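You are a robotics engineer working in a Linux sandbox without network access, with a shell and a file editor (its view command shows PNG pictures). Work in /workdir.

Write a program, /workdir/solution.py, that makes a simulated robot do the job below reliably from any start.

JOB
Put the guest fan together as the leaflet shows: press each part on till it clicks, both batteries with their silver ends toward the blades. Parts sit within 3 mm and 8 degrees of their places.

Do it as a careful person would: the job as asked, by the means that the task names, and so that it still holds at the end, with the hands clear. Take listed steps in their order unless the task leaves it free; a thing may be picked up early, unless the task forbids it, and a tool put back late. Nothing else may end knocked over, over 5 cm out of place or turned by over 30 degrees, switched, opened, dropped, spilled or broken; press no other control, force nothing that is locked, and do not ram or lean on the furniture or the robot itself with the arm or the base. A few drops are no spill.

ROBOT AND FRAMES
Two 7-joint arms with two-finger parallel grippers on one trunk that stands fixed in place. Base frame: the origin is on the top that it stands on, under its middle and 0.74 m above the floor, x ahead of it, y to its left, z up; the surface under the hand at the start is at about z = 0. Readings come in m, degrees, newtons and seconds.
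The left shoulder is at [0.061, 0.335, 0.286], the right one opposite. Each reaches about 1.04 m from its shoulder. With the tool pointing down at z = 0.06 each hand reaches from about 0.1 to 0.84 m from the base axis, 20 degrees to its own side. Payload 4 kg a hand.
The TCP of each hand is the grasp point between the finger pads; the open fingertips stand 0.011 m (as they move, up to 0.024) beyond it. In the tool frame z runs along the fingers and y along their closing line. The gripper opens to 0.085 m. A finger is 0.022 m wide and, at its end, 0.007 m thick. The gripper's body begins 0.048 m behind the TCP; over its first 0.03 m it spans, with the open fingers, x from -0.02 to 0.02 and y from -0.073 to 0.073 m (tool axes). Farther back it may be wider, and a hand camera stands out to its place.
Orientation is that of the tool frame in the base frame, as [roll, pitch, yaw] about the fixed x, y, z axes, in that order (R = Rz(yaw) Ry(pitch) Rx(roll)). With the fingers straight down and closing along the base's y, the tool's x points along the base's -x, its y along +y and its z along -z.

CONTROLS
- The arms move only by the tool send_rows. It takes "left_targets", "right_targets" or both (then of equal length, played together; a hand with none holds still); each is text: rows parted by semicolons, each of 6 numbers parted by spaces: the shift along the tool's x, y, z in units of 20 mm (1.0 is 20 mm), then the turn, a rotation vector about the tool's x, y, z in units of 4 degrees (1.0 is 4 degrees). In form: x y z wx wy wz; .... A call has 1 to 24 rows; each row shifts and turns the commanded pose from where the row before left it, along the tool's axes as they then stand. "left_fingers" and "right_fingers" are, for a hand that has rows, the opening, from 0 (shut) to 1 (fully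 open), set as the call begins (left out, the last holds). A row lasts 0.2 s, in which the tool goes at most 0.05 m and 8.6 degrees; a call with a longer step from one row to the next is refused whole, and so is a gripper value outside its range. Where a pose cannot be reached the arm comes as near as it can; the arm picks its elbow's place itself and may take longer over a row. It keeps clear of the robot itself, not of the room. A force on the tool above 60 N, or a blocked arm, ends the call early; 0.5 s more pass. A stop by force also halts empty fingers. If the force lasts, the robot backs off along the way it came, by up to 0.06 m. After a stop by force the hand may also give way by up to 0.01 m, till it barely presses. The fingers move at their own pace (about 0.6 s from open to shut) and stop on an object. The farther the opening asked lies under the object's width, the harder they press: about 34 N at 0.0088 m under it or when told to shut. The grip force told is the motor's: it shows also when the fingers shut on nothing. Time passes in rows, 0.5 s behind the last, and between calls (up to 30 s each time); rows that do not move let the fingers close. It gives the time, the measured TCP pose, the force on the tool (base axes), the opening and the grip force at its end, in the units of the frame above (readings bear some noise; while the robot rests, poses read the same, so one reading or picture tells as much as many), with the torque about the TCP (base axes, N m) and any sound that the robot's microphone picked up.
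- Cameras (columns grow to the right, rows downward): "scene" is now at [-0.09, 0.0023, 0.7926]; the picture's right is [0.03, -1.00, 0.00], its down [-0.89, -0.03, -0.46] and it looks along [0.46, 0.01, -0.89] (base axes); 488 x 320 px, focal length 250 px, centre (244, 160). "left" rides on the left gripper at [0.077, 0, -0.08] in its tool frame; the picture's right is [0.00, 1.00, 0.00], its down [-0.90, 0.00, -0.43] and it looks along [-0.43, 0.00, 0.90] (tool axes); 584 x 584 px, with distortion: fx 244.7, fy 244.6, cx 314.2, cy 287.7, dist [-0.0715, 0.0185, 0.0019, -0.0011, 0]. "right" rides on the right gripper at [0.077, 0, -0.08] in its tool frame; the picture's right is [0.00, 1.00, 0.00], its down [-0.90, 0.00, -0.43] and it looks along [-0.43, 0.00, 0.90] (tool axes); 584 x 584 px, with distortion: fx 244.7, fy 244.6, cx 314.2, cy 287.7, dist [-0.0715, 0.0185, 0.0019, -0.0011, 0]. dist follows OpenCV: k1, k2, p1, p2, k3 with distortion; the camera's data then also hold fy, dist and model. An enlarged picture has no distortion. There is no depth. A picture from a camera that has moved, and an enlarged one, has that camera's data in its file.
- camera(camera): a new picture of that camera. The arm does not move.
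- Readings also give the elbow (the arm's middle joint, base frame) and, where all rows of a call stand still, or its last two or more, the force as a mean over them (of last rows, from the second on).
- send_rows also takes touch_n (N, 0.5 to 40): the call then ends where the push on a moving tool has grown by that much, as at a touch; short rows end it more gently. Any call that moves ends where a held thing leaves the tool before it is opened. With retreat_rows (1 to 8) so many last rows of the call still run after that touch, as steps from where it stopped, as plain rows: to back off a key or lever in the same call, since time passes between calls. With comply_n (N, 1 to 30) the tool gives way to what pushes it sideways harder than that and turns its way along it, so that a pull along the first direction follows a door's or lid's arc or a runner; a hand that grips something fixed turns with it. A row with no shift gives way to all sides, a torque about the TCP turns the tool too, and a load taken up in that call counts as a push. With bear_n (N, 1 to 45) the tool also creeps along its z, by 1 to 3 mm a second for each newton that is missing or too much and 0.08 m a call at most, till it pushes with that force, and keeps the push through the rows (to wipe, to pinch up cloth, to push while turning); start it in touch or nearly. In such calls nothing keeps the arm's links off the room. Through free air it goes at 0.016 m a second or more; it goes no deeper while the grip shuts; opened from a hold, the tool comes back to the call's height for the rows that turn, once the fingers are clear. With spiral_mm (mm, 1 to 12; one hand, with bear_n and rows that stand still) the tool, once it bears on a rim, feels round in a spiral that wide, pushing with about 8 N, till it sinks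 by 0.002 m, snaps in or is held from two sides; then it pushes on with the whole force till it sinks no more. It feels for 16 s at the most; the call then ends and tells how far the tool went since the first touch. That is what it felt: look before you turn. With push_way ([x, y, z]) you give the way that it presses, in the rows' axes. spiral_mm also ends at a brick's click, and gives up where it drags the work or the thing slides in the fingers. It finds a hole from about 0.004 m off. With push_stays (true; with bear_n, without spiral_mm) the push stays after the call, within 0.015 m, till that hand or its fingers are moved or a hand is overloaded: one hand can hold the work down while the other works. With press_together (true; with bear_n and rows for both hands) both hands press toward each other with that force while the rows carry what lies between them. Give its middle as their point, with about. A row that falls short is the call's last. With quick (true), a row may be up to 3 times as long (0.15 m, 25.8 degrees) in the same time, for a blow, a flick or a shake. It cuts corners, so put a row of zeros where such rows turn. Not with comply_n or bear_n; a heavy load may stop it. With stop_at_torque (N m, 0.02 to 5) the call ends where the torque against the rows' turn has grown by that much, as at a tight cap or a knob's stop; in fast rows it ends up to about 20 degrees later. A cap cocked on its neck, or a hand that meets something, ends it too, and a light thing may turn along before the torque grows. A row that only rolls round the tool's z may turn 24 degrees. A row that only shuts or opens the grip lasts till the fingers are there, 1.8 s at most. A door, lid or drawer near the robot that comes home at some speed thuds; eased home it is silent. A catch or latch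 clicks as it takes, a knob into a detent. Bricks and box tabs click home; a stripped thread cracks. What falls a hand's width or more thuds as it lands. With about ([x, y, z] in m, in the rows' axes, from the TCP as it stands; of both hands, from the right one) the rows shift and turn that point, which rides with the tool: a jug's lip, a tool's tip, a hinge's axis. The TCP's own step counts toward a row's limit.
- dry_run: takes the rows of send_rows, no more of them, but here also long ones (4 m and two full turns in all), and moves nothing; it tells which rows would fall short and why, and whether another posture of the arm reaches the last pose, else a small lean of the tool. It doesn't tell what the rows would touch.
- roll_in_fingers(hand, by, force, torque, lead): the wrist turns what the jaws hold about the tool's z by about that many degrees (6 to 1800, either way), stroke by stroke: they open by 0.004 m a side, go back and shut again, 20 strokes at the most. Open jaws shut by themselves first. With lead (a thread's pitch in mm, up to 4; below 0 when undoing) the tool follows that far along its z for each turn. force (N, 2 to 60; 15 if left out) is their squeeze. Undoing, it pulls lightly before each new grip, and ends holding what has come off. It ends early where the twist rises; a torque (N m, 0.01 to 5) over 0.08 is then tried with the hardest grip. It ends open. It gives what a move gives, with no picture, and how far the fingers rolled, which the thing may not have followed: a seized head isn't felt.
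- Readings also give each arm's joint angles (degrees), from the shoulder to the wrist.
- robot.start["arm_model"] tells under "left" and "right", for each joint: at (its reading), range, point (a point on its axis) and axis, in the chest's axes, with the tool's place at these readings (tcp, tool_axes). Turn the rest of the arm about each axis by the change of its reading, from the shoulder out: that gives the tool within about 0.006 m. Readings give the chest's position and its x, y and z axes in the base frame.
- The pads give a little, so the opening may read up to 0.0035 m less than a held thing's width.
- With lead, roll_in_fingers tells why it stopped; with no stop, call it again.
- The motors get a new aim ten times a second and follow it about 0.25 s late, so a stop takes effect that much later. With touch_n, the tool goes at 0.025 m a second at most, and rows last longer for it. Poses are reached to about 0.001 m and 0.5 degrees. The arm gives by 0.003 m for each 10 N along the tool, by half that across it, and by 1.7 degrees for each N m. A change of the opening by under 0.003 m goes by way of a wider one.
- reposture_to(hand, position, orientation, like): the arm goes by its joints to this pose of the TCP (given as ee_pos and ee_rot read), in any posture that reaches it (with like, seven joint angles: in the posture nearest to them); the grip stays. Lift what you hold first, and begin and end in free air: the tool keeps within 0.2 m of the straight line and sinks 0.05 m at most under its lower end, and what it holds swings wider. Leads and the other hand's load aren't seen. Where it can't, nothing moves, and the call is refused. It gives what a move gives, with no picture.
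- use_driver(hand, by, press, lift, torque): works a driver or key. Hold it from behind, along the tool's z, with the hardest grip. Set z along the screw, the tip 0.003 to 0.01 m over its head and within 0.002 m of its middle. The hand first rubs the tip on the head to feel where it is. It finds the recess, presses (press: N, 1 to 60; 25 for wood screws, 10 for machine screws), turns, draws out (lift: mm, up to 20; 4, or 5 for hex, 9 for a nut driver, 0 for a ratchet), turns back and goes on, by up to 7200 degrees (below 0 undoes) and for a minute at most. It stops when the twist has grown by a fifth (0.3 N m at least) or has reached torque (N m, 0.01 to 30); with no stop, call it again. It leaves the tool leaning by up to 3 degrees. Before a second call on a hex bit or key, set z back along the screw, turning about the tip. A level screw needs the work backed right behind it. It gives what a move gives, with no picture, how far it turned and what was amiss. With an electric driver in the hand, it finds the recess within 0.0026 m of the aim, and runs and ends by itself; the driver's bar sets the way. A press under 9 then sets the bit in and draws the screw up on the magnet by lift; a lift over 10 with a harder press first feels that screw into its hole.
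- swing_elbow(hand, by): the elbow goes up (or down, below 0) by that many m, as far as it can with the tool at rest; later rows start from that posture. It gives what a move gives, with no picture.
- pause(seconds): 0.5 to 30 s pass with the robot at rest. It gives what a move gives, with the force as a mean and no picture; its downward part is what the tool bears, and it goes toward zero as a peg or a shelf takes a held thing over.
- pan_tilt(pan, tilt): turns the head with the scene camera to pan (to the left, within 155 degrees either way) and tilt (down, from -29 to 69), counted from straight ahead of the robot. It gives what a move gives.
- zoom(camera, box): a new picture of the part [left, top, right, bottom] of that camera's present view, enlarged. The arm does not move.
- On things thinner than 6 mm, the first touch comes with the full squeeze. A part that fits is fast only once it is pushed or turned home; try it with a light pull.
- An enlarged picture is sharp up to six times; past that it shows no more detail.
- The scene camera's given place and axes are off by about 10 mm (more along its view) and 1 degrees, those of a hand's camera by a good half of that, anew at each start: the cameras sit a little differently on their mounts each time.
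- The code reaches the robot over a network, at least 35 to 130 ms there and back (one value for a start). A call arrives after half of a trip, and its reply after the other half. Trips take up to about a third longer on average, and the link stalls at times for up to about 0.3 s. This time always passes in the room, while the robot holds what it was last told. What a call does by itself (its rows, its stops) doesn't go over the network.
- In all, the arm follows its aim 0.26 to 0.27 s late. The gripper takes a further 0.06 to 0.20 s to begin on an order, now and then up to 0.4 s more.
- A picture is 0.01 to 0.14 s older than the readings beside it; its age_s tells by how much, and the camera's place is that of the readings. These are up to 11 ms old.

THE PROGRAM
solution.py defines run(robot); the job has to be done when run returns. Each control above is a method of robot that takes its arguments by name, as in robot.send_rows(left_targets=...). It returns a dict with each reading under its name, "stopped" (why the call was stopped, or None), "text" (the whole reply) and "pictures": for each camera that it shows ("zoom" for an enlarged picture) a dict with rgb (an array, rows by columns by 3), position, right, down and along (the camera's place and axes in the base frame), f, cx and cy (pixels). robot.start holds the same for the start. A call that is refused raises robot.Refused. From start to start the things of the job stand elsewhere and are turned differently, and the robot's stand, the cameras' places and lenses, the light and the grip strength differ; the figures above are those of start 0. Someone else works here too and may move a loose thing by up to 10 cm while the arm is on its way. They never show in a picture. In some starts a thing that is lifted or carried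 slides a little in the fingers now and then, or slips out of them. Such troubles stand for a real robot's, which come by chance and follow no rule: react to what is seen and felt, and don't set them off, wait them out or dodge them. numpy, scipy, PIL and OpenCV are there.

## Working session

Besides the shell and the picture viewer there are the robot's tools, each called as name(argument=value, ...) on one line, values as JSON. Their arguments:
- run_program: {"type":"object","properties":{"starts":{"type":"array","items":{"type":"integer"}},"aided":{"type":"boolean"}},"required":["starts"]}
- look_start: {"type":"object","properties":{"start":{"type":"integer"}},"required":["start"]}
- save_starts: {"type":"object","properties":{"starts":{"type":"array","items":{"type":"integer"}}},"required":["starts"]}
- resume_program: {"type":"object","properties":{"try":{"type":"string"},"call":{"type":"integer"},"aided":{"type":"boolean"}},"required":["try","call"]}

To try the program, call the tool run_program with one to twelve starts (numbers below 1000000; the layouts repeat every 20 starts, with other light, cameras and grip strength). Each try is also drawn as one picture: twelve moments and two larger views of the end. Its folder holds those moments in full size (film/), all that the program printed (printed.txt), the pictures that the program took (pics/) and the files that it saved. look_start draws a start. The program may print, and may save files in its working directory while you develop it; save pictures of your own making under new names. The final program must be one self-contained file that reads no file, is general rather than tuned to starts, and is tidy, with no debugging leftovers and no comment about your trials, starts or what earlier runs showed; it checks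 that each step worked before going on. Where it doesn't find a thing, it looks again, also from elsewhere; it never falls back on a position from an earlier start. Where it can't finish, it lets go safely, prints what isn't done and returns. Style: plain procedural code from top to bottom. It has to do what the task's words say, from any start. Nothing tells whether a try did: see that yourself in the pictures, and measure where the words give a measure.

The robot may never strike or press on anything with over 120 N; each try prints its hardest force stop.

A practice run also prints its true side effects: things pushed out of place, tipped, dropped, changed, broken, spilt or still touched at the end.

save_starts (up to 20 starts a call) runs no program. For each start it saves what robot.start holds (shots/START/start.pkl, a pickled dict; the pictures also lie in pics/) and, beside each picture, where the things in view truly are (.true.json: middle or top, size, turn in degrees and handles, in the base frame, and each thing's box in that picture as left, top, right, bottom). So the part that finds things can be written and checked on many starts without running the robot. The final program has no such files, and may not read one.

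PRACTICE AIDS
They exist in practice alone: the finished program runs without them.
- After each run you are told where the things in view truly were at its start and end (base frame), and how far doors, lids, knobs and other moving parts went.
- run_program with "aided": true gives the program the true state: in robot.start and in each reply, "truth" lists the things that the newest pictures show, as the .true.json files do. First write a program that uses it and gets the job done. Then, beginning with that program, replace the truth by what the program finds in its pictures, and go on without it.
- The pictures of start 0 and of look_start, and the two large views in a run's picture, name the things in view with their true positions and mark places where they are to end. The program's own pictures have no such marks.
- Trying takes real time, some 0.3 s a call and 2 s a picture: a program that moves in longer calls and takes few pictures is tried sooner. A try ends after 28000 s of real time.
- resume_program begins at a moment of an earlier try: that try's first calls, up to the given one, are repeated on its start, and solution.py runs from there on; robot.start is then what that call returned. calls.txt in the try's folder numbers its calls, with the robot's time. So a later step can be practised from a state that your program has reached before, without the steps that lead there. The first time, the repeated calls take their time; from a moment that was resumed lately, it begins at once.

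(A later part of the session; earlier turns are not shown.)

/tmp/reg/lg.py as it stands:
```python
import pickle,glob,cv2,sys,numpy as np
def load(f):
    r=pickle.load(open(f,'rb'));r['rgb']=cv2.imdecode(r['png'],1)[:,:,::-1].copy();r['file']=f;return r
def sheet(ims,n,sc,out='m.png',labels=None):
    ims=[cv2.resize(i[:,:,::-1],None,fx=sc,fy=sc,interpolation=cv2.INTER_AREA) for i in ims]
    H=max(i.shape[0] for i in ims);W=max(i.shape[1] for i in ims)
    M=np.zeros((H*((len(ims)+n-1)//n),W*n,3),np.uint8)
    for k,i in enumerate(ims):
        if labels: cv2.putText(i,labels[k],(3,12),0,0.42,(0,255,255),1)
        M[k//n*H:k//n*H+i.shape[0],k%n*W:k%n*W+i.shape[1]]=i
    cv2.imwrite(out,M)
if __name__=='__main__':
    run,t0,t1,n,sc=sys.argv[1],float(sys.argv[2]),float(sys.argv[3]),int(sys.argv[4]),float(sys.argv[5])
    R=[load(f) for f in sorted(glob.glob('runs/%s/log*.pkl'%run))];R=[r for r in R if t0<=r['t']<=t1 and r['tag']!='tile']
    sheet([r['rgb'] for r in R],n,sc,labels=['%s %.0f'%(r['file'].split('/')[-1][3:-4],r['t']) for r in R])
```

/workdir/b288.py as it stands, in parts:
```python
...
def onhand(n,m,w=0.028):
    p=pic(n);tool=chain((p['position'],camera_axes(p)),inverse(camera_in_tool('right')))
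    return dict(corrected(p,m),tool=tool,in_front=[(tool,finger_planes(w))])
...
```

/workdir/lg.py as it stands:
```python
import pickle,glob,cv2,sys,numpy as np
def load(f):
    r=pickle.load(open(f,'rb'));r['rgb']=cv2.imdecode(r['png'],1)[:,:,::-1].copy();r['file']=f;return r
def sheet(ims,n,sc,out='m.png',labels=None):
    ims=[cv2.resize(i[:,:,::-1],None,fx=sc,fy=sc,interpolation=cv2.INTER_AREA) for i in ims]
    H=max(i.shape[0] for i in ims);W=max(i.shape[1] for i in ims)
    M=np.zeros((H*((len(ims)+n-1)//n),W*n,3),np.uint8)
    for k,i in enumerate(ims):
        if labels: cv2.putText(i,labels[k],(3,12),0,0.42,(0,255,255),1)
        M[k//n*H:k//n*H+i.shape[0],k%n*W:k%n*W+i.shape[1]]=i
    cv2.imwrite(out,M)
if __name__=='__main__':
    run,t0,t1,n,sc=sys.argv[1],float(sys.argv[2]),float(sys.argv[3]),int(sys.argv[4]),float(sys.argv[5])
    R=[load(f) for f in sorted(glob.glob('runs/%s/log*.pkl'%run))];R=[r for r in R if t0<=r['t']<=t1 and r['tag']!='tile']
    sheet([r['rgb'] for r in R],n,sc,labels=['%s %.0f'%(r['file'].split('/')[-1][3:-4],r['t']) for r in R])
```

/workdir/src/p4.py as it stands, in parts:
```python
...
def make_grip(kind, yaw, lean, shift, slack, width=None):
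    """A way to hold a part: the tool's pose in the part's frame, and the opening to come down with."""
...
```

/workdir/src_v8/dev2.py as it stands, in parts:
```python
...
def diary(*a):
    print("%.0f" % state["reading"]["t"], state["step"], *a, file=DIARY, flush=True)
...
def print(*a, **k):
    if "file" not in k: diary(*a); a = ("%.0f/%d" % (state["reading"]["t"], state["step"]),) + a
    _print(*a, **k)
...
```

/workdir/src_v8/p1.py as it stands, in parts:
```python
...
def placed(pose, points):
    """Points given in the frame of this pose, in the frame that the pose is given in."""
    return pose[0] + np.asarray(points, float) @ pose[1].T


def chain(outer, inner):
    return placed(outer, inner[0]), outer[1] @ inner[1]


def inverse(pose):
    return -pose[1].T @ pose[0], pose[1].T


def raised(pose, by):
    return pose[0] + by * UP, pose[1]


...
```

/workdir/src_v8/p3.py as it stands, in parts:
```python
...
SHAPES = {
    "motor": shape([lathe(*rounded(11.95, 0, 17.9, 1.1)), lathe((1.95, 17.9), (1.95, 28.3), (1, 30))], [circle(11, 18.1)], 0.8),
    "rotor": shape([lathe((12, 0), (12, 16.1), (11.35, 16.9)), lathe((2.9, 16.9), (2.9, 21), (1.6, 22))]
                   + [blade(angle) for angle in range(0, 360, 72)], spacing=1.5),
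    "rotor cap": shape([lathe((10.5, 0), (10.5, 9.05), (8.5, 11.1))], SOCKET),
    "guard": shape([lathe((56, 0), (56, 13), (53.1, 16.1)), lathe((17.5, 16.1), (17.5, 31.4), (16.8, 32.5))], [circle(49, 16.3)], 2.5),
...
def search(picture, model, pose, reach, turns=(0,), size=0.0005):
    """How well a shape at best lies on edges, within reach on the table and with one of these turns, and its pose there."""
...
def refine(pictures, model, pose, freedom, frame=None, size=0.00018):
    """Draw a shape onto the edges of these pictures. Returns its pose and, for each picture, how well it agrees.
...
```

View /workdir/m.png

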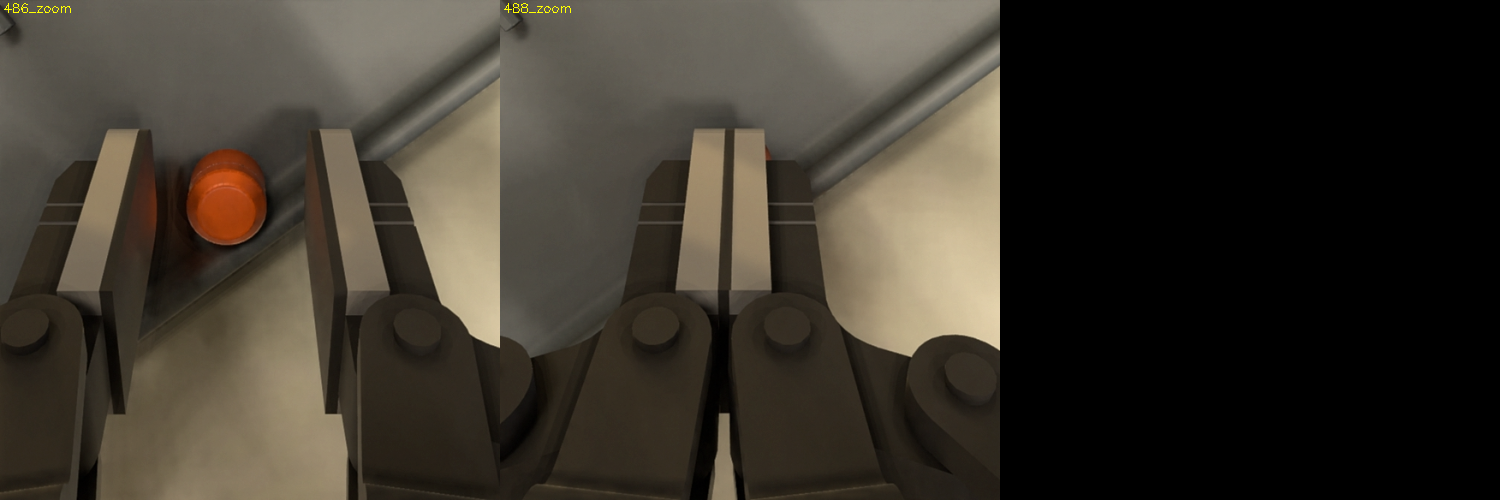

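```bash
cd /workdir && cat > c288.py <<'E'
from b288 import *
model=SHAPES['cover']
g=make_grip('cover',0,0,0,0.012);ih=inverse(g['pose'])
for n in (552,559,564,575,608,613,646):
    p=onhand(n,R,0.0287);tool=p['tool'];expected=chain(tool,ih);pads=(placed(tool,[0,0,0.018]),tool[1])
    freedom=[0.002,0.001,0.0005,0.5,2,0]
    starts=[expected]+[search(p,model,expected,r)[1] for r in (0.002,0.012)]+[raised(expected,-d) for d in (0.0025,0.005,0.0075)]
    print(n)
    for s in starts:
        q,(a,)=refine([p],model,s,freedom,pads)
        print('   %.2f'%a,np.r_[tool[1].T@(q[0]-expected[0])*1e3,np.degrees(Rotation.from_matrix(tool[1].T@q[1]@expected[1].T@tool[1]).as_rotvec())[1]].round(1))
E
python c288.py; ls runs/06[2-8]*/log*held*.pkl | wc -l; grep -n "log" src/p3*.py | grep -i held; grep -h "held cover" runs/06[2-8]*/diary.txt | awk '{print}' | head -150
```

```text
8 [ 6.2  0.3 -7.4] [-0.07  0.64 -0.08] [0.3395 0.0525] -83.70088938199156 [1.4 1.9 2.  2.3]
8 [ 4.7 -3.6  1.5] [-0.07  0.09 -0.12] [0.3396 0.0527] -83.7724461398695 [1.1 1.1 2.3 2.4]
552
   0.65 [ 0.3  0.  -0.3  0.2]
   0.77 [-1.5  0.  -0.1  0.3]
   0.77 [-1.5  0.  -0.1  0.3]
   0.48 [1.  0.1 1.7 2.4]
   0.39 [0.1 0.6 5.  0.4]
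   0.41 [0.5 0.9 7.8 0.8]
559
   0.45 [ 0.1 -0.3 -0.2  0.5]
   0.43 [ 3.9 -0.4  0.   2.5]
   0.40 [ 7.8 -0.3 -0.2  2.4]
   0.62 [0.7 0.1 3.2 0.7]
   0.58 [0.1 0.1 4.7 0.4]
   0.47 [0.8 0.2 7.3 0.7]
564
   0.46 [-0.  -0.3 -0.2  0.3]
   0.44 [ 2.8 -0.3  0.3  0.7]
   0.37 [ 7.1 -0.3  0.3  1. ]
   0.67 [-0.8  0.2  3.  -0.4]
   0.63 [0.1 0.1 4.7 0.4]
   0.47 [-0.   0.5  7.6  1.2]
575
   0.47 [-0.  -0.3 -0.2  0.4]
   0.47 [ 3.1  1.  -0.1  0.4]
   0.47 [ 3.1  1.  -0.1  0.4]
   0.63 [0.6 0.2 3.3 0.7]
   0.62 [0.2 0.1 4.6 0.4]
   0.46 [0.7 0.5 7.4 0.7]
608
   0.44 [ 0.1 -0.3 -0.2  0.5]
   0.45 [ 3.9 -0.3  0.1  2.6]
   0.45 [ 3.9 -0.3  0.1  2.6]
   0.61 [0.7 0.1 3.2 0.9]
   0.60 [-0.2 -0.1  4.9 -0. ]
   0.53 [ 0.7 -0.6  7.3 -0.5]
613
   0.45 [-0.  -0.3 -0.2  0.3]
   0.43 [ 2.8 -0.3  0.3  0.6]
   0.39 [ 7.2 -0.2  0.3  1.3]
   0.67 [-0.8  0.2  3.  -0.2]
   0.61 [0.2 0.1 4.6 0.6]
   0.47 [0.3 0.5 7.6 1.8]
646
   0.45 [ 0.1 -0.3 -0.2  0.5]
   0.43 [ 3.1 -0.3 -0.   0.8]
   0.43 [ 3.1 -0.3 -0.   0.8]
   0.67 [0.7 0.1 3.2 1. ]
   0.62 [0.2 0.1 4.6 0.6]
   0.48 [0.8 0.5 7.4 0.9]
535
src/p3c.py:132:    log("held", picture, kind=kind, guess=expected, hand=hand)
src/p3c.py:137:    log_held(kind, agreement, pose, expected, tool)
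448 6 held cover 0.73 [ 1.1  0.3 -0.2  0.2] T[2.2 0.  0.5] yaw0 tilt0 w28.6
454 6 held cover 0.71 [0.3 0.4 0.3 0. ] T[1.7 0.2 1.1] yaw-0 tilt0 w28.6
460 6 held cover 0.76 [0.6 0.3 0.2 0.1] T[1.8 0.2 1. ] yaw0 tilt0 w28.6
524 6 held cover 0.71 [ 1.2 -0.4  0.6  1.2] T[ 0.6 -0.7  1.5] yaw1 tilt8 w30.0
577 6 held cover 0.74 [-0.2  0.1 -0.3 -0.4] T[-0.4 -0.3  0.4] yaw-1 tilt0 w28.9
586 6 held cover 0.70 [ 0.   0.  -0.2 -1. ] T[1.2 0.9 0.4] yaw-1 tilt0 w28.9
592 6 held cover 0.70 [-0.1  0.1 -0.5 -1.2] T[0.2 0.7 2.2] yaw-1 tilt1 w28.9
615 6 held cover 0.70 [-0.3  0.  -0.4 -1. ] T[ 0.5 -0.   0.8] yaw-1 tilt0 w28.9
455 6 held cover 0.75 [1.6 0.2 0.1 0.6] T[ 2.2 -0.  -0. ] yaw0 tilt0 w29.1
463 6 held cover 0.76 [1.4 0.1 0.2 0.4] T[ 1.7 -0.5  1.2] yaw0 tilt1 w29.1
469 6 held cover 0.78 [ 1.2  0.2 -0.1  0.2] T[2.2 0.5 0.1] yaw0 tilt0 w29.1
470 6 held cover 0.56 [-0.1 -0.3 -0.2  0.4] T[-1.5 -0.8  0.1] yaw0 tilt0 w28.8
478 6 held cover 0.73 [-1.7 -0.3 -0.2 -0.2] T[-1.3 -0.3  0.5] yaw-0 tilt0 w28.8
484 6 held cover 0.63 [-0.2 -0.4 -0.1  0.4] T[-2.  -0.6 -0.1] yaw0 tilt0 w28.8
455 6 held cover 0.73 [ 0.1 -0.4 -0.4  0.5] T[-0.1 -1.5 -0.3] yaw0 tilt0 w28.7
462 6 held cover 0.72 [-0.7 -0.5 -0.   0.2] T[-0.6 -1.   1. ] yaw-0 tilt1 w28.7
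468 6 held cover 0.69 [-0.1 -0.5 -0.2  0.1] T[-0.8 -0.7  0.9] yaw0 tilt1 w28.7
395 6 held cover 0.78 [ 0.3 -0.1 -0.3 -0.5] T[ 1.4 -0.3  0.4] yaw-180 tilt0 w28.8
403 6 held cover 0.81 [ 0.2 -0.2 -0.1 -0.3] T[ 0.4 -0.1  0.6] yaw180 tilt0 w28.8
408 6 held cover 0.81 [ 0.2 -0.1 -0.2 -0.3] T[ 0.7 -1.   1.4] yaw180 tilt1 w28.8
405 6 held cover 0.66 [ 0.3 -0.  -0.1  0.3] T[ 0.3  0.  -0.1] yaw-180 tilt0 w28.7
411 6 held cover 0.77 [-0.7 -0.  -0.3 -0.3] T[0.7 1.2 0.7] yaw-180 tilt0 w28.7
416 6 held cover 0.70 [-2.2 -0.  -0.5 -0.1] T[-0.1  0.8  0.3] yaw180 tilt0 w28.7
440 6 held cover 0.78 [-0.6 -0.  -0.6 -0.2] T[0.2 0.8 0.4] yaw180 tilt0 w28.7
460 6 held cover 0.66 [ 0.4 -0.  -0.1  0.5] T[-0.2  0.9 -0.2] yaw180 tilt0 w28.7
415 6 held cover 0.72 [-0.9  0.  -0.1  0.2] T[-1.9 -0.   0.6] yaw180 tilt0 w28.6
424 6 held cover 0.74 [-0.2  0.1  0.1  0.3] T[-0.5 -1.2  0.5] yaw-180 tilt0 w28.6
429 6 held cover 0.79 [-0.8  0.  -0.1  0.1] T[ 0.3 -0.9  1.1] yaw180 tilt0 w28.6
427 6 held cover 0.73 [ 0.5 -0.6 -0.7 -0. ] T[ 1.8 -0.5 -0.2] yaw0 tilt0 w28.9
434 6 held cover 0.65 [ 0.7 -0.5  0.1  1.3] T[ 1.2  0.7 -0.4] yaw0 tilt0 w28.9
439 6 held cover 0.60 [ 1.1 -0.4  0.8 -0.8] T[1.9 0.1 5.4] yaw0 tilt2 w28.9
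492 6 held cover 0.75 [ 0.6 -0.5 -0.2 -0.2] T[ 0.8 -0.9  0. ] yaw180 tilt0 w28.8
497 6 held cover 0.72 [ 0.4 -0.6 -0.5 -0.4] T[ 1.4 -0.4  0.7] yaw-180 tilt0 w28.8
504 6 held cover 0.74 [ 0.5 -0.5 -0.1  0.1] T[ 1.2 -0.7  0.8] yaw-180 tilt1 w28.8
442 6 held cover 0.71 [-0.5  1.   0.1  0.1] T[ 0.2 -0.   0.8] yaw-0 tilt0 w29.0
450 6 held cover 0.71 [-0.6  1.  -0.2 -0.6] T[0.3 0.5 0.4] yaw-0 tilt0 w29.0
455 6 held cover 0.71 [-0.3  0.9 -0.1 -0.7] T[-0.1  0.5  1.4] yaw-0 tilt0 w29.0
473 6 held cover 0.71 [-0.2  0.9  0.  -0.8] T[0.1 0.3 1.1] yaw-0 tilt0 w29.0
496 6 held cover 0.71 [-0.4  0.8  0.  -1. ] T[-0.1  1.   0.5] yaw-0 tilt0 w29.0
428 6 held cover 0.79 [-0.1  0.9 -0.3 -0.5] T[ 0.9  0.1 -0.1] yaw0 tilt0 w28.8
434 6 held cover 0.78 [-0.   0.8 -0.3 -0.6] T[1.2 0.9 0.8] yaw0 tilt0 w28.8
440 6 held cover 0.79 [-0.1  0.8 -0.3 -0.7] T[ 0.8 -0.   0.2] yaw0 tilt0 w28.8
459 6 held cover 0.80 [-0.1  0.8 -0.3 -0.7] T[0.4 0.3 0.4] yaw0 tilt1 w28.8
480 6 held cover 0.80 [-0.1  0.8 -0.3 -0.8] T[0.2 0.3 0.9] yaw0 tilt1 w28.8
623 6 held cover 0.77 [ 0.3 -0.5 -0.6 -0. ] T[ 1.2 -0.7  0.1] yaw180 tilt0 w28.8
631 6 held cover 0.74 [ 0.2 -0.5 -0.5 -0. ] T[ 1.  -1.2  0.6] yaw180 tilt0 w28.8
637 6 held cover 0.78 [ 0.2 -0.5 -0.5 -0.1] T[ 1.  -1.2  0.4] yaw180 tilt0 w28.8
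910 6 held cover 0.73 [-1.2  0.1 -0.3  0.1] T[-1.   1.3  0.4] yaw-180 tilt0 w28.6
920 6 held cover 0.70 [-0.6  0.2 -0.1 -0. ] T[-1.1 -0.   0.7] yaw180 tilt0 w28.6
927 6 held cover 0.61 [ 0.1  0.2 -0.1  0. ] T[-1.7 -0.9  0.8] yaw180 tilt0 w28.6
888 6 held cover 0.70 [-0.6 -0.1 -0.5 -0.3] T[0.  0.3 0.4] yaw0 tilt0 w29.0
900 6 held cover 0.54 [-1.2  0.1  0.2 -2.1] T[-1.2  0.1  3.3] yaw-0 tilt0 w29.0
908 6 held cover 0.56 [-0.4  0.   0.6 -1.8] T[-1.2 -0.4  5.1] yaw0 tilt2 w29.0
518 6 held cover 0.68 [-1.9 -0.5 -0.2 -0.1] T[-0.8  0.2 -0.5] yaw180 tilt0 w29.1
525 6 held cover 0.70 [-2.  -0.6 -0.1 -0.2] T[-1.3  0.7 -0.7] yaw-180 tilt0 w29.1
598 6 held cover 0.62 [ 0.6 -0.1 -0.2  1.2] T[ 0.5 -0.9  0. ] yaw180 tilt0 w28.6
603 6 held cover 0.65 [ 0.6 -0.1  0.1  1. ] T[ 0.4 -0.2  0.6] yaw-180 tilt1 w28.6
609 6 held cover 0.75 [ 0.1 -0.1 -0.5  0.1] T[ 0.8 -0.3  0.9] yaw-180 tilt1 w28.6
498 6 held cover 0.62 [ 0.3 -0.7 -0.6  0.6] T[-1.5 -1.9 -0.3] yaw-0 tilt0 w28.9
577 6 held cover 0.63 [-0.  -0.7  0.1  0.2] T[-1.6 -1.4  0.8] yaw-0 tilt0 w28.6
585 6 held cover 0.71 [-1.4 -0.7 -0.3 -0.5] T[-1.  -1.2  1.1] yaw0 tilt0 w28.6
591 6 held cover 0.66 [-0.2 -0.7  0.3  0.2] T[-1.7 -1.3  1.3] yaw-0 tilt0 w28.6
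867 6 held cover 0.73 [ 0.1  0.4 -0.4 -0.2] T[1.  1.8 0.6] yaw0 tilt0 w28.6
875 6 held cover 0.74 [ 0.1  0.4 -0.5 -0. ] T[-0.   1.7  1.2] yaw-0 tilt0 w28.6
882 6 held cover 0.75 [ 0.1  0.5 -0.2  0.2] T[-0.1  1.8  0.1] yaw-0 tilt0 w28.6
899 6 held cover 0.77 [ 0.   0.5 -0.4 -0.1] T[0.2 1.6 0.9] yaw0 tilt0 w28.6
```

```bash
cd /workdir && cat > theld2.py <<'E'
import glob,sys,time,numpy as np
from lg import load
from final_v4 import *
NAMES = {"fan motor": "motor", "five-blade rotor": "rotor", "rotor cap": "rotor cap", "fan guard": "guard", "blue battery": "battery","battery cover": "cover", "switch cap": "switch cap"}
want=sys.argv[1].split(',')
for d in sorted(glob.glob('runs/%s*'%sys.argv[2])):
    last=None
    for f in sorted(glob.glob(d+'/log*_held.pkl')):
        r=load(f);kind=r['kind']
        if kind not in want: continue
        model=SHAPES[kind];tool=r['tool'];expected=r['guess'];pads=(placed(tool,[0,0,0.018]),tool[1]);held=r['held']
        if 'first_seen' not in held: last=None
        freedom=[0.002,0.001,0.0005,0.5,2,1.5*(kind=='rotor')]
        t0=time.time()
        starts=[expected]+[search(r,model,expected,x)[1] for x in (0.002,0.012)]
        fits=[refine([r],model,s,freedom,pads) for s in starts]
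        key=lambda fit: fit[1][0]-10*np.linalg.norm(fit[0][0]-expected[0])
        old=max(fits,key=key);t1=time.time()
        base=expected if last is None else chain(tool,last)
        fits+=[refine([r],model,raised(base,-x),freedom,pads) for x in (0,0.002,0.004,0.006)]
        new=max(fits,key=key);last=chain(inverse(tool),new[0])
        dd=lambda q:'%.2f %s'%(q[1][0],np.r_[tool[1].T@(q[0][0]-expected[0])*1e3,np.degrees(Rotation.from_matrix(tool[1].T@q[0][1]@expected[1].T@tool[1]).as_rotvec())[1]].round(1))
        T=[np.r_[t['centre'][:2],t['foot_top_z'][0] if kind!='cover' else t['centre'][2]-0.009] for t in r.get('truth') or [] if NAMES.get(t['name'])==kind]
        T=min([tool[1].T@(q-expected[0])*1e3 for q in T],key=np.linalg.norm).round(1) if T else None
        print(d[5:],kind,'*' if 'first_seen' not in held else ' ','%-30s'%dd(old),'%-30s'%(dd(new) if new is not old else '='),T,'%.1f %.1f'%(t1-t0,time.time()-t1))
E
python theld2.py cover '0[56]' 2>&1 | tail -230 | cut -c1-125 | awk '{ $2=""; print }' | sed 's/_start/ /' | grep -v " = " | head -120
```

```text
054 200  0.69 [-2.2 0.7 -0.1 -0.3] 0.69 [-2.1 0.7 -0.3 -0.3] [-1.7 0.9 0.1] 0.2 0.1
054 200  0.65 [-0.9 0.7 0.3 0.8] 0.71 [-2. 0.7 -0.4 -0.2] [-1.8 1. 0.1] 0.2 0.1
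054 201  0.73 [ 0.4 0.6 -0.3 0.1] 0.74 [ 0.4 0.7 -0.5 0.2] [1.7 0.1 0.5] 0.2 0.1
054 201  0.76 [ 0.4 0.6 -0.3 0.3] 0.77 [ 0.5 0.7 -0.5 0.2] [1.2 0.5 0.4] 0.2 0.1
054 202  0.67 [-0.1 -0.7 1.2 -1.3] 0.76 [-0.7 -0.7 2.3 -0.5] [-0.2 -0.8 3.2] 0.2 0.1
054 202  0.60 [-0.3 -0.2 0. -0.3] 0.79 [-0.7 -0.6 2.7 -0.3] [-0.2 -0.8 3.3] 0.2 0.1
054 203  0.87 [-0.5 0. -0.1 -0.8] 0.87 [-0.5 0. -0.3 -1. ] [-0.6 0.4 -0.1] 0.2 0.1
054 203  0.87 [-0.4 0. -0.2 -0.8] 0.88 [-0.4 0. -0.4 -1.2] [-0.1 0. -0.1] 0.2 0.1
055 204  0.69 [-1.7 -0.1 0.4 0.2] 0.69 [-1.6 -0.2 0.4 0.2] [-1.3 -0.7 0.8] 0.2 0.1
055 205  0.71 [-1.4 -1.1 0.8 0.1] 0.71 [-0.9 -1.2 0.1 -0.2] [ 0.1 -0.3 0.5] 0.2 0.1
055 205  0.59 [ 0. -1.2 0.4 -0.2] 0.64 [-1.2 -1.3 0.3 -0.6] [ 0.2 -0.9 0.3] 0.2 0.1
055 205  0.63 [ 0. -1.1 0.4 -0.3] 0.67 [-1.5 -1. 0.7 -0.2] [ 0.1 -1. 0.1] 0.2 0.1
055 206  0.78 [-0.2 -0.8 -0.1 -0.1] 0.78 [-0.2 -0.8 -0.1 -0.1] [ 0.2 -1. 0.7] 0.2 0.1
055 207  * 0.62 [ 0.1 -1.1 0.3 1.3] 0.68 [-0.6 -0.7 1.8 -1.4] [ 0.1 -1.1 0.5] 0.2 0.1
055 207  0.77 [-0.4 -1. -0.3 0.1] 0.77 [-0.3 -1. -0.4 0.1] [ 0.7 -0.2 0.7] 0.2 0.1
055 207  0.77 [-0.4 -1. -0.3 0.1] 0.77 [-0.3 -1. -0.4 0.1] [ 0.8 -0.3 -0. ] 0.2 0.1
055 207  0.76 [-0.3 -1. -0.4 0. ] 0.77 [-0.3 -1. -0.4 0.1] [ 0.8 -0.6 0.7] 0.2 0.1
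055 208  0.63 [ 1.4 -1.4 -0.1 2. ] 0.74 [-1.4 -0.6 2.7 -0.3] [-0.3 -1.1 3.5] 0.2 0.1
055 208  0.61 [ 0.9 -0.2 0.5 1.6] 0.79 [-1.4 -0.6 2.8 -0.3] [ 0.3 -0.8 3.8] 0.2 0.1
056 210  0.72 [-0.1 -0.2 -0.3 -0.4] 0.72 [-0.1 -0.2 -0.3 -0.4] [ 0.1 -1.2 0.1] 0.2 0.1
056 210  0.68 [ 0.1 -0.6 0.1 0.4] 0.71 [-0. -0.6 -0.5 -0.1] [ 0.3 -0.6 0.4] 0.2 0.1
056 210  0.74 [-0. -0.7 -0.2 0.4] 0.74 [-0. -0.6 -0.5 -0. ] [ 0.7 -0.7 -0. ] 0.2 0.1
056 212  0.67 [-3.4 -0.1 0.1 -0.2] 0.73 [-2. -0.1 -0.1 -0.3] [-2.4 -0.8 -0.1] 0.2 0.1
056 212  0.64 [-0.8 -0.1 0.3 -0.2] 0.70 [-2. -0.1 -0.2 -0.4] [-2. -0.8 0.2] 0.2 0.1
056 213  0.75 [ 0.6 0.8 -0.1 0.6] 0.75 [ 0.7 0.8 -0.2 0.7] [ 1.4 0.3 -0.3] 0.2 0.1
056 213  0.72 [ 0.7 0.8 -0.2 0.3] 0.72 [ 0.7 0.8 -0.5 0.2] [ 1.2 0.5 -0.4] 0.2 0.1
056 214  * 0.55 [ 0.9 0.1 -0.2 1.6] 0.62 [-0.4 -0.6 1.9 -1. ] [1.8 0.6 0.1] 0.2 0.1
056 214  0.71 [ 0.1 -0.1 -0.1 0.6] 0.76 [-0.1 -0.1 -0.7 -0. ] [ 1. -0.1 -0.2] 0.2 0.1
062 231  0.71 [0.3 0.4 0.3 0. ] 0.73 [ 0.8 0.4 -0. 0.2] [1.7 0.2 1.1] 0.2 0.1
062 231  0.76 [0.6 0.3 0.2 0.1] 0.77 [0.6 0.4 0.2 0.2] [1.8 0.1 0. ] 0.2 0.1
062 232  0.70 [-0.3 0. -0.4 -1. ] 0.72 [-0.4 -0.2 1.1 -2.2] [ 0.5 -0. 0.8] 0.2 0.1
062 234  0.63 [-0.2 -0.4 -0.1 0.4] 0.75 [-1.6 -0.4 -0.4 0.2] [-2. -0.6 -0.1] 0.2 0.1
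062 235  0.72 [-0.7 -0.5 -0. 0.2] 0.75 [-0.2 -0.5 -0.6 -0.3] [-0.6 -1. 0. ] 0.2 0.1
062 235  0.69 [-0.1 -0.5 -0.2 0.1] 0.76 [-0.2 -0.5 -0.7 -0.4] [-0.8 -0.7 -0.1] 0.2 0.1
062 236  0.81 [ 0.2 -0.2 -0.1 -0.3] 0.81 [ 0.2 -0.2 -0.2 -0.4] [ 0.4 -0.1 0.6] 0.2 0.1
062 237  0.70 [-2.2 -0. -0.5 -0.1] 0.78 [-0.5 -0. -0.7 -0.4] [-0.1 0.8 0.3] 0.2 0.1
062 237  0.78 [-0.6 -0. -0.6 -0.2] 0.78 [-0.5 -0. -0.7 -0.3] [0.2 0.8 0.4] 0.2 0.1
062 237  0.66 [ 0.4 -0. -0.1 0.5] 0.77 [-0.6 -0. -0.7 -0.4] [-0.2 0.9 -0.2] 0.2 0.1
062 239  0.65 [ 0.7 -0.5 0.1 1.3] 0.69 [ 0.6 -0.7 -0.7 -0. ] [ 1.2 0.7 -0.4] 0.2 0.1
062 239  0.60 [ 1.1 -0.4 0.8 -0.8] 0.77 [ 0.5 -0.6 2.7 -0.3] [1.9 0.2 3.4] 0.2 0.1
062 240  0.74 [ 0.5 -0.5 -0.1 0.1] 0.75 [ 0.5 -0.5 -0.6 -0.9] [ 1.2 -0.7 -0.2] 0.2 0.1
062 242  0.71 [-0.6 1. -0.2 -0.6] 0.71 [-0.6 1. -0.2 -0.5] [0.3 0.5 0.4] 0.2 0.1
062 242  0.71 [-0.3 0.9 -0.1 -0.7] 0.72 [-0.5 0.9 -0.3 -0.9] [-0.1 0.5 0.4] 0.2 0.1
062 242  0.71 [-0.2 0.9 0. -0.8] 0.74 [-0.5 0.9 -0.4 -1.5] [0.1 0.3 1.1] 0.2 0.1
062 242  0.71 [-0.4 0.8 0. -1. ] 0.71 [-0.6 0.9 -0.4 -1.6] [-0.1 1. 0.5] 0.2 0.1
062 245  0.78 [-0. 0.8 -0.3 -0.6] 0.79 [-0. 0.8 -0.4 -0.7] [ 1.2 0.9 -0.2] 0.2 0.1
062 245  0.79 [-0.1 0.8 -0.3 -0.7] 0.79 [-0.1 0.8 -0.3 -0.8] [ 0.8 -0. 0.2] 0.2 0.1
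062 245  0.80 [-0.1 0.8 -0.3 -0.7] 0.80 [-0.1 0.8 -0.4 -0.8] [ 0.5 0.3 -0.6] 0.2 0.1
062 245  0.80 [-0.1 0.8 -0.3 -0.8] 0.81 [-0.1 0.8 -0.4 -0.9] [ 0.3 0.3 -0.1] 0.2 0.1
066 246  0.74 [ 0.2 -0.5 -0.5 -0. ] 0.75 [ 0.3 -0.4 -0.6 0. ] [ 1. -1.2 -0.4] 0.2 0.1
066 246  0.78 [ 0.2 -0.5 -0.5 -0.1] 0.79 [ 0.3 -0.4 -0.6 -0. ] [ 1. -1.2 0.4] 0.2 0.1
066 247  0.61 [ 0.1 0.2 -0.1 0. ] 0.73 [-0.6 0.2 -0.2 0. ] [-1.7 -0.9 0.8] 0.1 0.1
066 248  0.54 [-1.2 0.1 0.2 -2.1] 0.71 [-0.7 0.1 2. -0.4] [-1.2 0.1 2.3] 0.2 0.1
066 248  0.56 [-0.4 0. 0.6 -1.8] 0.74 [-0.7 0. 2. -0.2] [-1.2 -0.4 3.1] 0.1 0.1
066 249  0.70 [-2. -0.6 -0.1 -0.2] 0.70 [-1.8 -0.5 -0.2 -0.2] [-1.3 0.7 -0.7] 0.1 0.1
066 249  * 0.62 [ 0.6 -0.1 -0.2 1.2] 0.66 [-0.3 0.3 1.6 -1.9] [ 0.5 -0.9 0. ] 0.1 0.1
066 249  0.65 [ 0.6 -0.1 0.1 1. ] 0.68 [-0.5 0.4 1.5 -2.8] [ 0.4 -0.2 -0.4] 0.2 0.1
066 250  0.66 [-0.2 -0.7 0.3 0.2] 0.74 [-1.3 -0.7 -0.3 -0.3] [-1.7 -1.3 0.3] 0.1 0.1
```

```bash
cd /workdir && python - <<'E'
s=open('theld2.py').read()
s=s.replace("fits+=[refine([r],model,raised(base,-x),freedom,pads) for x in (0,0.002,0.004,0.006)]","fits+=[refine([r],model,(placed(expected,[a,0,-x]),expected[1]),freedom,pads) for a in (-0.0015,0,0.0015) for x in np.arange(-0.001,0.008,0.0015)]")
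s=s.replace("        print(d[5:]","        if T is not None: E.append([np.r_[tool[1].T@(q[0][0]-expected[0])*1e3-T,np.degrees(Rotation.from_matrix(tool[1].T@q[0][1]@expected[1].T@tool[1]).as_rotvec())[1],q[1][0]] for q in (old,new)])\n        if T is not None and (abs(E[-1][1][:4]-[-.5,0,-.5,-.3]).max()>1.4 or T[2]>1.5): print(d[5:]").replace("want=","E=[];want=")
s+="E=np.array(E);print(len(E));print(np.median(E,0).round(2));print(np.percentile(abs(E-np.median(E,0)),[68,95],axis=0).round(2))\n"
open('theld3.py','w').write(s)
E
python theld3.py cover '0' 2>&1 | tail -80 | cut -c1-125 | sed 's/_start/ /;s/ cover//' | tr -s ' '
```

```text
026 83 * 0.57 [-0.2 -0.2 -0. -1. ] 0.89 [-4.1 0.5 4.6 -4. ] [-3.7 0.7 5.9] 0.1 0.3
026 84 * 0.73 [0.3 0.7 0. 0.4] 0.77 [ 0.1 0.8 -0.6 -0. ] [-0.9 0.9 0.1] 0.1 0.4
026 88 * 0.60 [1.6 1. 0.3 0.6] 0.66 [-1.7 0.6 1.7 -1.9] [ 1.8 0.5 -0. ] 0.1 0.3
026 88 * 0.72 [-0.3 0.7 0.3 -1. ] 0.72 [-0.4 0.7 0.4 -1. ] [ 0.7 0.8 -0.5] 0.1 0.3
026 90 * 0.61 [-0.6 0.2 0.2 -1.7] 0.74 [ 0.2 0.2 1.2 -0.3] [0.8 0.6 1.9] 0.2 0.5
026 90 * 0.54 [ 1.6 -0.9 0.2 -0.2] 0.78 [ 0.3 0.1 8. -0.4] [1.9 0.6 8.4] 0.2 0.5
028 83 * 0.87 [ 0.5 0.2 0.5 -1.3] 0.87 [ 0.6 0.2 -0. -1.9] [0.9 0.5 0.7] 0.2 0.3
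028 83 * 0.86 [0.9 0.2 0.6 0.6] 0.87 [0.9 0.2 1. 1.2] [ 0.2 -0.1 1.2] 0.1 0.3
028 92 * 0.49 [-1.5 -1.8 -0.9 0.1] 0.50 [-1.6 -0.6 1.2 -0. ] [-2.6 -1.1 1.7] 0.1 0.3
028 92 * 0.65 [-1.5 -1.8 0. -2.1] = [-1.3 -2.2 1.4] 0.1 0.3
028 92 * 0.69 [-0.2 -0.8 0. -0.8] 0.73 [-3. -1.3 3. -2.1] [-1.7 -1.8 0.9] 0.1 0.3
030 114 * 0.73 [ 0.3 -0.8 -0.5 0.4] 0.74 [ 0.4 -0.8 -0.7 0.4] [-0.8 -0.5 -0.4] 0.2 0.5
030 49 0.81 [-1.7 -0.6 0.7 -0.1] 0.81 [-1.7 -0.7 0.8 -0.2] [-1.3 -0.1 1.7] 0.2 0.5
030 49 0.80 [-1.7 -0.6 0.7 -0.2] 0.81 [-1.7 -0.7 0.8 -0.2] [-2.2 -0.1 1.8] 0.2 0.5
037 124 * 0.78 [-0.3 -0.8 -0. -0.1] = [-1.4 -1.7 0.7] 0.2 0.5
037 124 0.58 [ 0.5 -0.1 -0.1 0.5] 0.78 [ 0.7 -0.6 2.4 0.5] [ 0.8 -0.5 3.1] 0.2 0.3
038 122 0.65 [-0.8 -0.1 0.4 -1.8] 0.74 [-0.6 0.1 3.9 -0.3] [-1.3 0.2 4.9] 0.1 0.4
038 122 0.55 [-0.7 -0.2 -0.3 -1.6] 0.78 [-0.7 0.1 4.6 0.1] [-0.9 0.9 4.4] 0.1 0.3
038 122 0.60 [-0.3 -0.4 -0.1 -1. ] 0.75 [-0.6 0.1 3.4 -2.3] [-1.6 0.2 4.4] 0.1 0.3
038 122 0.58 [-0.1 -0.4 0.3 0.8] 0.73 [-0.5 0.1 3.6 -2.1] [-0.7 0.9 4.2] 0.1 0.3
038 127 0.62 [-0.6 -0.7 0.4 -1.3] 0.73 [-1.4 -0.8 2.3 0.3] [ 0.2 -1.3 2.2] 0.2 0.3
038 127 0.68 [ 0.5 -0.8 0.9 -0.4] 0.76 [-1.4 -0.8 2.3 0.4] [-0.6 -1.2 2.7] 0.1 0.3
039 117 0.77 [ 0.8 0.1 0.5 -0.9] 0.81 [ 0.1 0.1 1.6 -0.5] [ 1. -1.1 1.6] 0.1 0.3
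039 122 0.54 [-0.3 -0.2 0.1 0.4] 0.75 [-1.4 0.2 3.2 -0.3] [-1.1 1.2 3.7] 0.2 0.5
039 122 0.59 [-0.2 -0.2 0.2 0.6] 0.78 [-1.2 0.2 3.5 0.1] [-0.9 1.1 3.7] 0.2 0.5
039 124 * 0.77 [ 0.2 -0.7 -0.1 0.1] = [-0.9 -1.6 0.8] 0.2 0.5
039 127 * 0.74 [-0.2 -0.7 -0.4 -0.8] 0.76 [-0.5 -0.7 -0.7 -0.8] [-1.5 -1.2 -0. ] 0.1 0.4
040 155 0.48 [-0.2 -0.4 0.2 -0.4] 0.71 [ 0.7 0.2 3.4 -0.2] [ 1.3 -0.8 3.5] 0.2 0.4
040 155 0.52 [ 0.3 -0.4 -0.2 -0.7] 0.75 [ 0.8 0.2 3.1 -0.5] [ 1.6 -0.2 3.8] 0.1 0.4
040 156 0.75 [-0.4 -0.3 0.4 -0.2] 0.75 [-0.5 -0.3 0.5 -0.2] [ 0.7 -0.9 -0.6] 0.1 0.3
040 160 0.50 [-0.8 1.6 0.1 0.6] 0.76 [-1.7 -0. 5.2 -0.1] [-2.8 -0.9 7. ] 0.1 0.5
040 163 0.85 [ 0.7 0.5 0.6 -0.9] 0.86 [ 0.8 0.5 -0.2 -1.8] [2. 0.7 0.9] 0.1 0.3
040 172 0.71 [-0.3 -0.7 1. -0.8] 0.78 [-1. -0.7 2.1 -0.3] [-1.1 -1.3 3.2] 0.1 0.4
041 161 0.70 [-0.5 0.7 0.6 -1. ] 0.73 [-1.2 0.6 1.7 -0.6] [0.7 0.1 2.2] 0.2 0.6
041 161 0.73 [-0.4 0.6 0.6 -0.7] 0.75 [-1. 0.6 1.7 -0.1] [-0.1 -0.1 1.6] 0.2 0.6
041 165 * 0.54 [-2.1 -0.7 0.1 0.6] 0.59 [ 1. -0.7 -0.9 -0.4] [-1.9 0.5 0.1] 0.1 0.4
041 170 * 0.73 [-0.5 -0.3 -0.2 -0.3] 0.73 [ 0.6 -0.3 -0.4 -0.2] [-0.7 -0.6 0.5] 0.2 0.4
041 171 0.71 [-2.2 1. 0.4 0.6] = [-0.3 0.4 -0.6] 0.1 0.4
041 171 0.70 [-1.1 1.1 0.2 1.2] = [-0.4 0.9 0.3] 0.2 0.3
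042 124 * 0.89 [-0. -0.4 0.5 -0.7] 0.89 [ 0.2 -0.4 0.4 -1. ] [-11.5 -0.5 14.3] 0.2 0.3
042 164 * 0.69 [ 1.2 0.1 0.1 -0.4] 0.75 [-0.8 0. 1.5 -0.9] [12.1 0.7 14.3] 0.1 0.3
042 165 * 0.90 [-1.3 -0.1 -1.1 -0.1] 0.91 [-1.4 -0.1 -1.1 -0.1] [-15.1 1. 10.5] 0.1 0.3
042 165 0.63 [-0.7 -0.2 -0.1 -0.3] 0.66 [-1.3 -0.2 0.8 0.4] [-0.5 -1.7 0.6] 0.2 0.5
043 153 * 0.87 [ 0.4 0.7 0.5 -0.3] 0.87 [ 0.6 0.7 0.4 -0.5] [-12.8 0.2 12.3] 0.2 0.4
043 153 0.62 [-1. 0.2 0.3 -1.6] 0.65 [ 1. 0.2 0.3 -1.3] [0.9 1. 3.8] 0.1 0.3
043 153 0.52 [-1. 0.3 0.4 -1.8] 0.79 [ 0.9 0.7 3.2 -2.8] [-0. 0.3 3.4] 0.1 0.3
043 155 * 0.87 [ 1.1 0. 1. -0.3] 0.87 [ 1.2 -0. 0.9 -0.5] [-11.8 0.2 12.5] 0.1 0.3
043 161 * 0.84 [-0.1 0.4 0.4 -0.1] 0.86 [-0.3 0.4 0.5 0.2] [-13.2 -0.1 12.1] 0.1 0.3
043 161 * 0.85 [0.4 0. 0.2 0.1] = [-12.3 -0.4 12.2] 0.1 0.3
043 161 0.50 [ 0.8 0.3 0.8 -2.8] 0.70 [-0. 0.3 3.7 0.1] [1.3 0.4 4.1] 0.2 0.4
043 161 0.52 [2.6 0. 0.6 1.3] 0.74 [-0.1 0.3 3.5 -0.3] [ 0.6 -0.2 3.6] 0.2 0.4
043 166 * 0.86 [-0.3 -0.3 -0.1 -0.4] 0.87 [-0.2 -0.3 -0.5 -0.7] [-1.3 -0. -0.2] 0.2 0.4
043 166 * 0.83 [ 3.2 -0.2 -1.2 4. ] 0.87 [ 3.5 -0.2 -1.7 3.5] [-9.2 0.4 10.5] 0.1 0.3
043 168 * 0.91 [-0.3 0.3 0.4 -0.5] = [-11.7 -0.8 14.3] 0.1 0.3
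043 168 * 0.91 [-0.2 0.1 0.1 -0.5] 0.91 [-0.2 0.1 0.1 -0.6] [-11.9 -0.4 14.1] 0.1 0.3
043 170 * 0.88 [-0. 0.3 0.1 0.1] = [-13.5 0. 11.1] 0.1 0.3
043 170 * 0.69 [-0. -0.2 0.1 0.6] 0.75 [-0.2 -0.2 -0.7 -0.2] [-1.3 0.2 0.2] 0.1 0.4
045 201 0.48 [-0.4 0.3 -0. -0.8] 0.74 [-0.6 -0. 4.8 0.3] [0.9 0.3 4.7] 0.2 0.5
045 201 0.49 [0.3 0.5 0.3 0.7] 0.74 [-0.6 -0.1 4.6 0.2] [0.1 0.7 5.3] 0.1 0.3
054 202 0.67 [-0.1 -0.7 1.2 -1.3] 0.77 [-0.7 -0.7 2.3 -0.5] [-0.2 -0.8 3.2] 0.1 0.4
054 202 0.60 [-0.3 -0.2 0. -0.3] 0.79 [-0.7 -0.6 2.4 -0.3] [-0.2 -0.8 3.3] 0.2 0.5
055 207 0.77 [-0.4 -1. -0.3 0.1] 0.79 [-1.2 -1. -0. 0.3] [ 0.8 -0.3 -0. ] 0.1 0.4
055 207 0.76 [-0.3 -1. -0.4 0. ] 0.79 [-1.1 -1. -0.1 0.3] [ 0.8 -0.6 0.7] 0.1 0.3
055 208 0.63 [ 1.4 -1.4 -0.1 2. ] 0.78 [-1.3 -0.6 3.6 0. ] [-0.3 -1.1 3.5] 0.1 0.4
055 208 0.61 [ 0.9 -0.2 0.5 1.6] 0.79 [-1.4 -0.6 2.8 -0.2] [ 0.3 -0.8 3.8] 0.1 0.4
056 212 * 0.55 [-0.8 -0.5 -0.2 0.5] 0.61 [-1.1 -0.5 1.3 2.6] [-1.8 -0.7 -0. ] 0.2 0.4
056 214 * 0.55 [ 0.9 0.1 -0.2 1.6] 0.62 [-0.4 -0.6 1.9 -1. ] [1.8 0.6 0.1] 0.1 0.4
062 239 0.65 [ 0.7 -0.5 0.1 1.3] 0.70 [-1. -0.7 0.1 -1. ] [ 1.2 0.7 -0.4] 0.2 0.4
062 239 0.60 [ 1.1 -0.4 0.8 -0.8] 0.75 [ 0. -0.6 2.3 -0.6] [1.9 0.2 3.4] 0.2 0.5
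066 247 0.61 [ 0.1 0.2 -0.1 0. ] 0.74 [-0.6 0.2 -0.1 -0. ] [-1.7 -0.9 0.8] 0.2 0.4
066 248 0.54 [-1.2 0.1 0.2 -2.1] 0.74 [-1.2 0.1 3. 0.4] [-1.2 0.1 2.3] 0.2 0.4
066 248 0.56 [-0.4 0. 0.6 -1.8] 0.75 [-0.6 0. 3. 0.4] [-1.2 -0.4 3.1] 0.2 0.4
412
[[-0.24 0.2 -0.35 -0.08 0.73]
 [-0.41 0.19 -0.57 -0.19 0.75]]
[[[0.84 0.54 0.55 0.57 0.07]
 [0.75 0.54 0.54 0.41 0.05]]

 [[2.01 1.19 3.39 1.31 0.17]
 [1.54 1.14 1.5 1.27 0.12]]]
```

```bash
cd /workdir && python - <<'E'
import glob,re,numpy as np,collections
n=collections.Counter();bad=collections.Counter()
for f in sorted(glob.glob('runs/0[4-6]*/diary.txt')):
    L=open(f).read().splitlines()
    for i,l in enumerate(L):
        m=re.match(r'(\d+) (\d) held (.*?) ([\d.]+) \[(.*?)\] T\[(.*?)\] yaw\S+ tilt(\d+)',l)
        if not m: continue
        k=m[3];e=np.array(m[5].split(),float);T=np.array(m[6].split(),float)
        if int(m[7])>12 or np.linalg.norm(T)>25: continue
        n[k]+=1
        caught=i+1<len(L) and 'slid' in L[i+1]
        if not caught and np.linalg.norm(e[:3]-T)>2.9 and k!='cover':
            bad[k]+=1;print(f[5:-10],l)
print(n,bad)
E
sed -n 120,150p src/p3c.py; grep -n "def measure_body" -A16 src/p3c.py; grep -n "def skim_height" -A10 src/*.py | head -12
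```

```text
045_start202 226 1 held rotor 0.55 [ 1.6 -0.6  0.5 -0.4] T[ 0.3 -0.7  3.6] yaw-146 tilt0 w23.7
045_start202 232 1 held rotor 0.50 [ 1.6 -0.6  0.4 -1. ] T[-0.5 -1.1  3.2] yaw-145 tilt0 w23.7
045_start202 275 2 held rotor cap 0.65 [ 1.4 -0.7  0.3 -0.1] T[0.2 0.1 3.2] yaw108 tilt1 w20.7
054_start202 311 3 held guard 0.48 [ 0.3 -0.8  0.2 -1. ] T[-1.1 -0.6  3.2] yaw-47 tilt1 w34.7
057_start218 104 0 held motor 0.49 [ 1.7  0.9  0.4 -1.8] T[-0.6  0.2  5.2] yaw79 tilt1 w23.3
066_start247 260 1 held rotor 0.59 [-0.5  0.7  0.  -0.1] T[ 4.8  0.5 10.9] yaw-71 tilt12 w24.0
Counter({'battery': 363, 'motor': 330, 'rotor': 310, 'rotor cap': 281, 'cover': 259, 'guard': 193, 'switch cap': 191}) Counter({'rotor': 3, 'rotor cap': 1, 'guard': 1, 'motor': 1})
    return len(top) < 6 or sampled(picture, colour_masks(picture)["reddish"], top).mean() > 0.4


def check_held(hand):
    """Make sure that the part still sits in the fingers as it did, and measure just how."""
    held = state["held"]
    kind, model = held["kind"], SHAPES[held["kind"]]
    if not holding(hand):
        raise Trouble("the %s is no longer held" % kind)
    picture = close_up(hand, placed(held_model_pose(measured(hand)), model["points"][::7]), 0.01)
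    tool = picture["tool"]
    expected, pads = spun(chain(tool, held["as_gripped"]), -held["spin"]), (placed(tool, [0, 0, 0.018]), tool[1])
    log("held", picture, kind=kind, guess=expected, hand=hand)
    freedom = [0.002, 0.001, 0.0005, 0.5, 2, 1.5 * (kind == "rotor")]
    starts = [expected] + [search(picture, model, expected, reach)[1] for reach in (0.002, 0.012)]
    fits = [refine([picture], model, start, freedom, pads) for start in starts]
    pose, (agreement,) = max(fits, key=lambda fit: fit[1][0] - 10 * np.linalg.norm(fit[0][0] - expected[0]))
    log_held(kind, agreement, pose, expected, tool)
    in_hand = chain(inverse(tool), spun(pose, held["spin"]))
    first = held.setdefault("first_seen", in_hand)
    askew = not -0.004 < reading(hand, "gripper_width") - held["grip"]["width"] < 0.003
    crept = np.linalg.norm(in_hand[0] - first[0]) > (0.0035 if kind == "cover" else 0.0015)
    if askew or crept or agreement < 0.3 or np.linalg.norm(pose[0] - expected[0]) > 0.004:
        held["in_hand"] = raised(held["as_gripped"], 0.006 * (first is not in_hand))
        raise Trouble("the %s has slid in the fingers" % kind)
    held["in_hand"] = in_hand
87:def measure_body(hand, tool):
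88-    """Look at the fan from near this pose of the hand and find just where it lies."""
89-    travel(hand, viewpoint(hand, tool), rest=2)
90-    model = fan_shape(state["step"])
91-    picture = past_held(close_up(hand, placed(state["body"], model["points"][::20]), 0.02))
92-    log("body", picture, hand=hand)
93-    agreement, pose = locate([picture], model, state["body"], 0.03, 5, [0.002, 0.002, 0, 0, 0, 1])
94-    log_fit("body", agreement, pose)
95-    if agreement[0] < 0.33:
96-        state["mistaken"].append(("body", state["body"][0]))
97-        raise Trouble("the fan is not where it was")
98-    state["body"] = pose
99-
100-
101-def measure_seat(hand):
102-    """Measure the fan once more round the present seat, from the very pose in which the hand is about to work there."""
103-    seat = seat_of(state["step"])
src/p4.py:58:def skim_height(start, goal):
src/p4.py-59-    """The lowest that the held part's foot may be on the straight way between these poses of the tool."""
src/p4.py-60-    held, points, poses = state["held"], obstacles(), between(start, goal, 14)
src/p4.py-61-    height = max(tallest_under(pose, points) for pose in poses) + 0.007
src/p4.py-62-    while height < CARRY_HEIGHT and min(finger_gap(raised(pose, height - chain(pose, held["in_hand"])[0][2]), held["grip"]["width"], points)
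src/p4.py-63-                                        for pose in poses) < 0.005:
src/p4.py-64-        height += 0.003
src/p4.py-65-    return min(height, CARRY_HEIGHT)
src/p4.py-66-
src/p4.py-67-
src/p4.py-68-# ---------------------------------------------------------------- choosing grips
```

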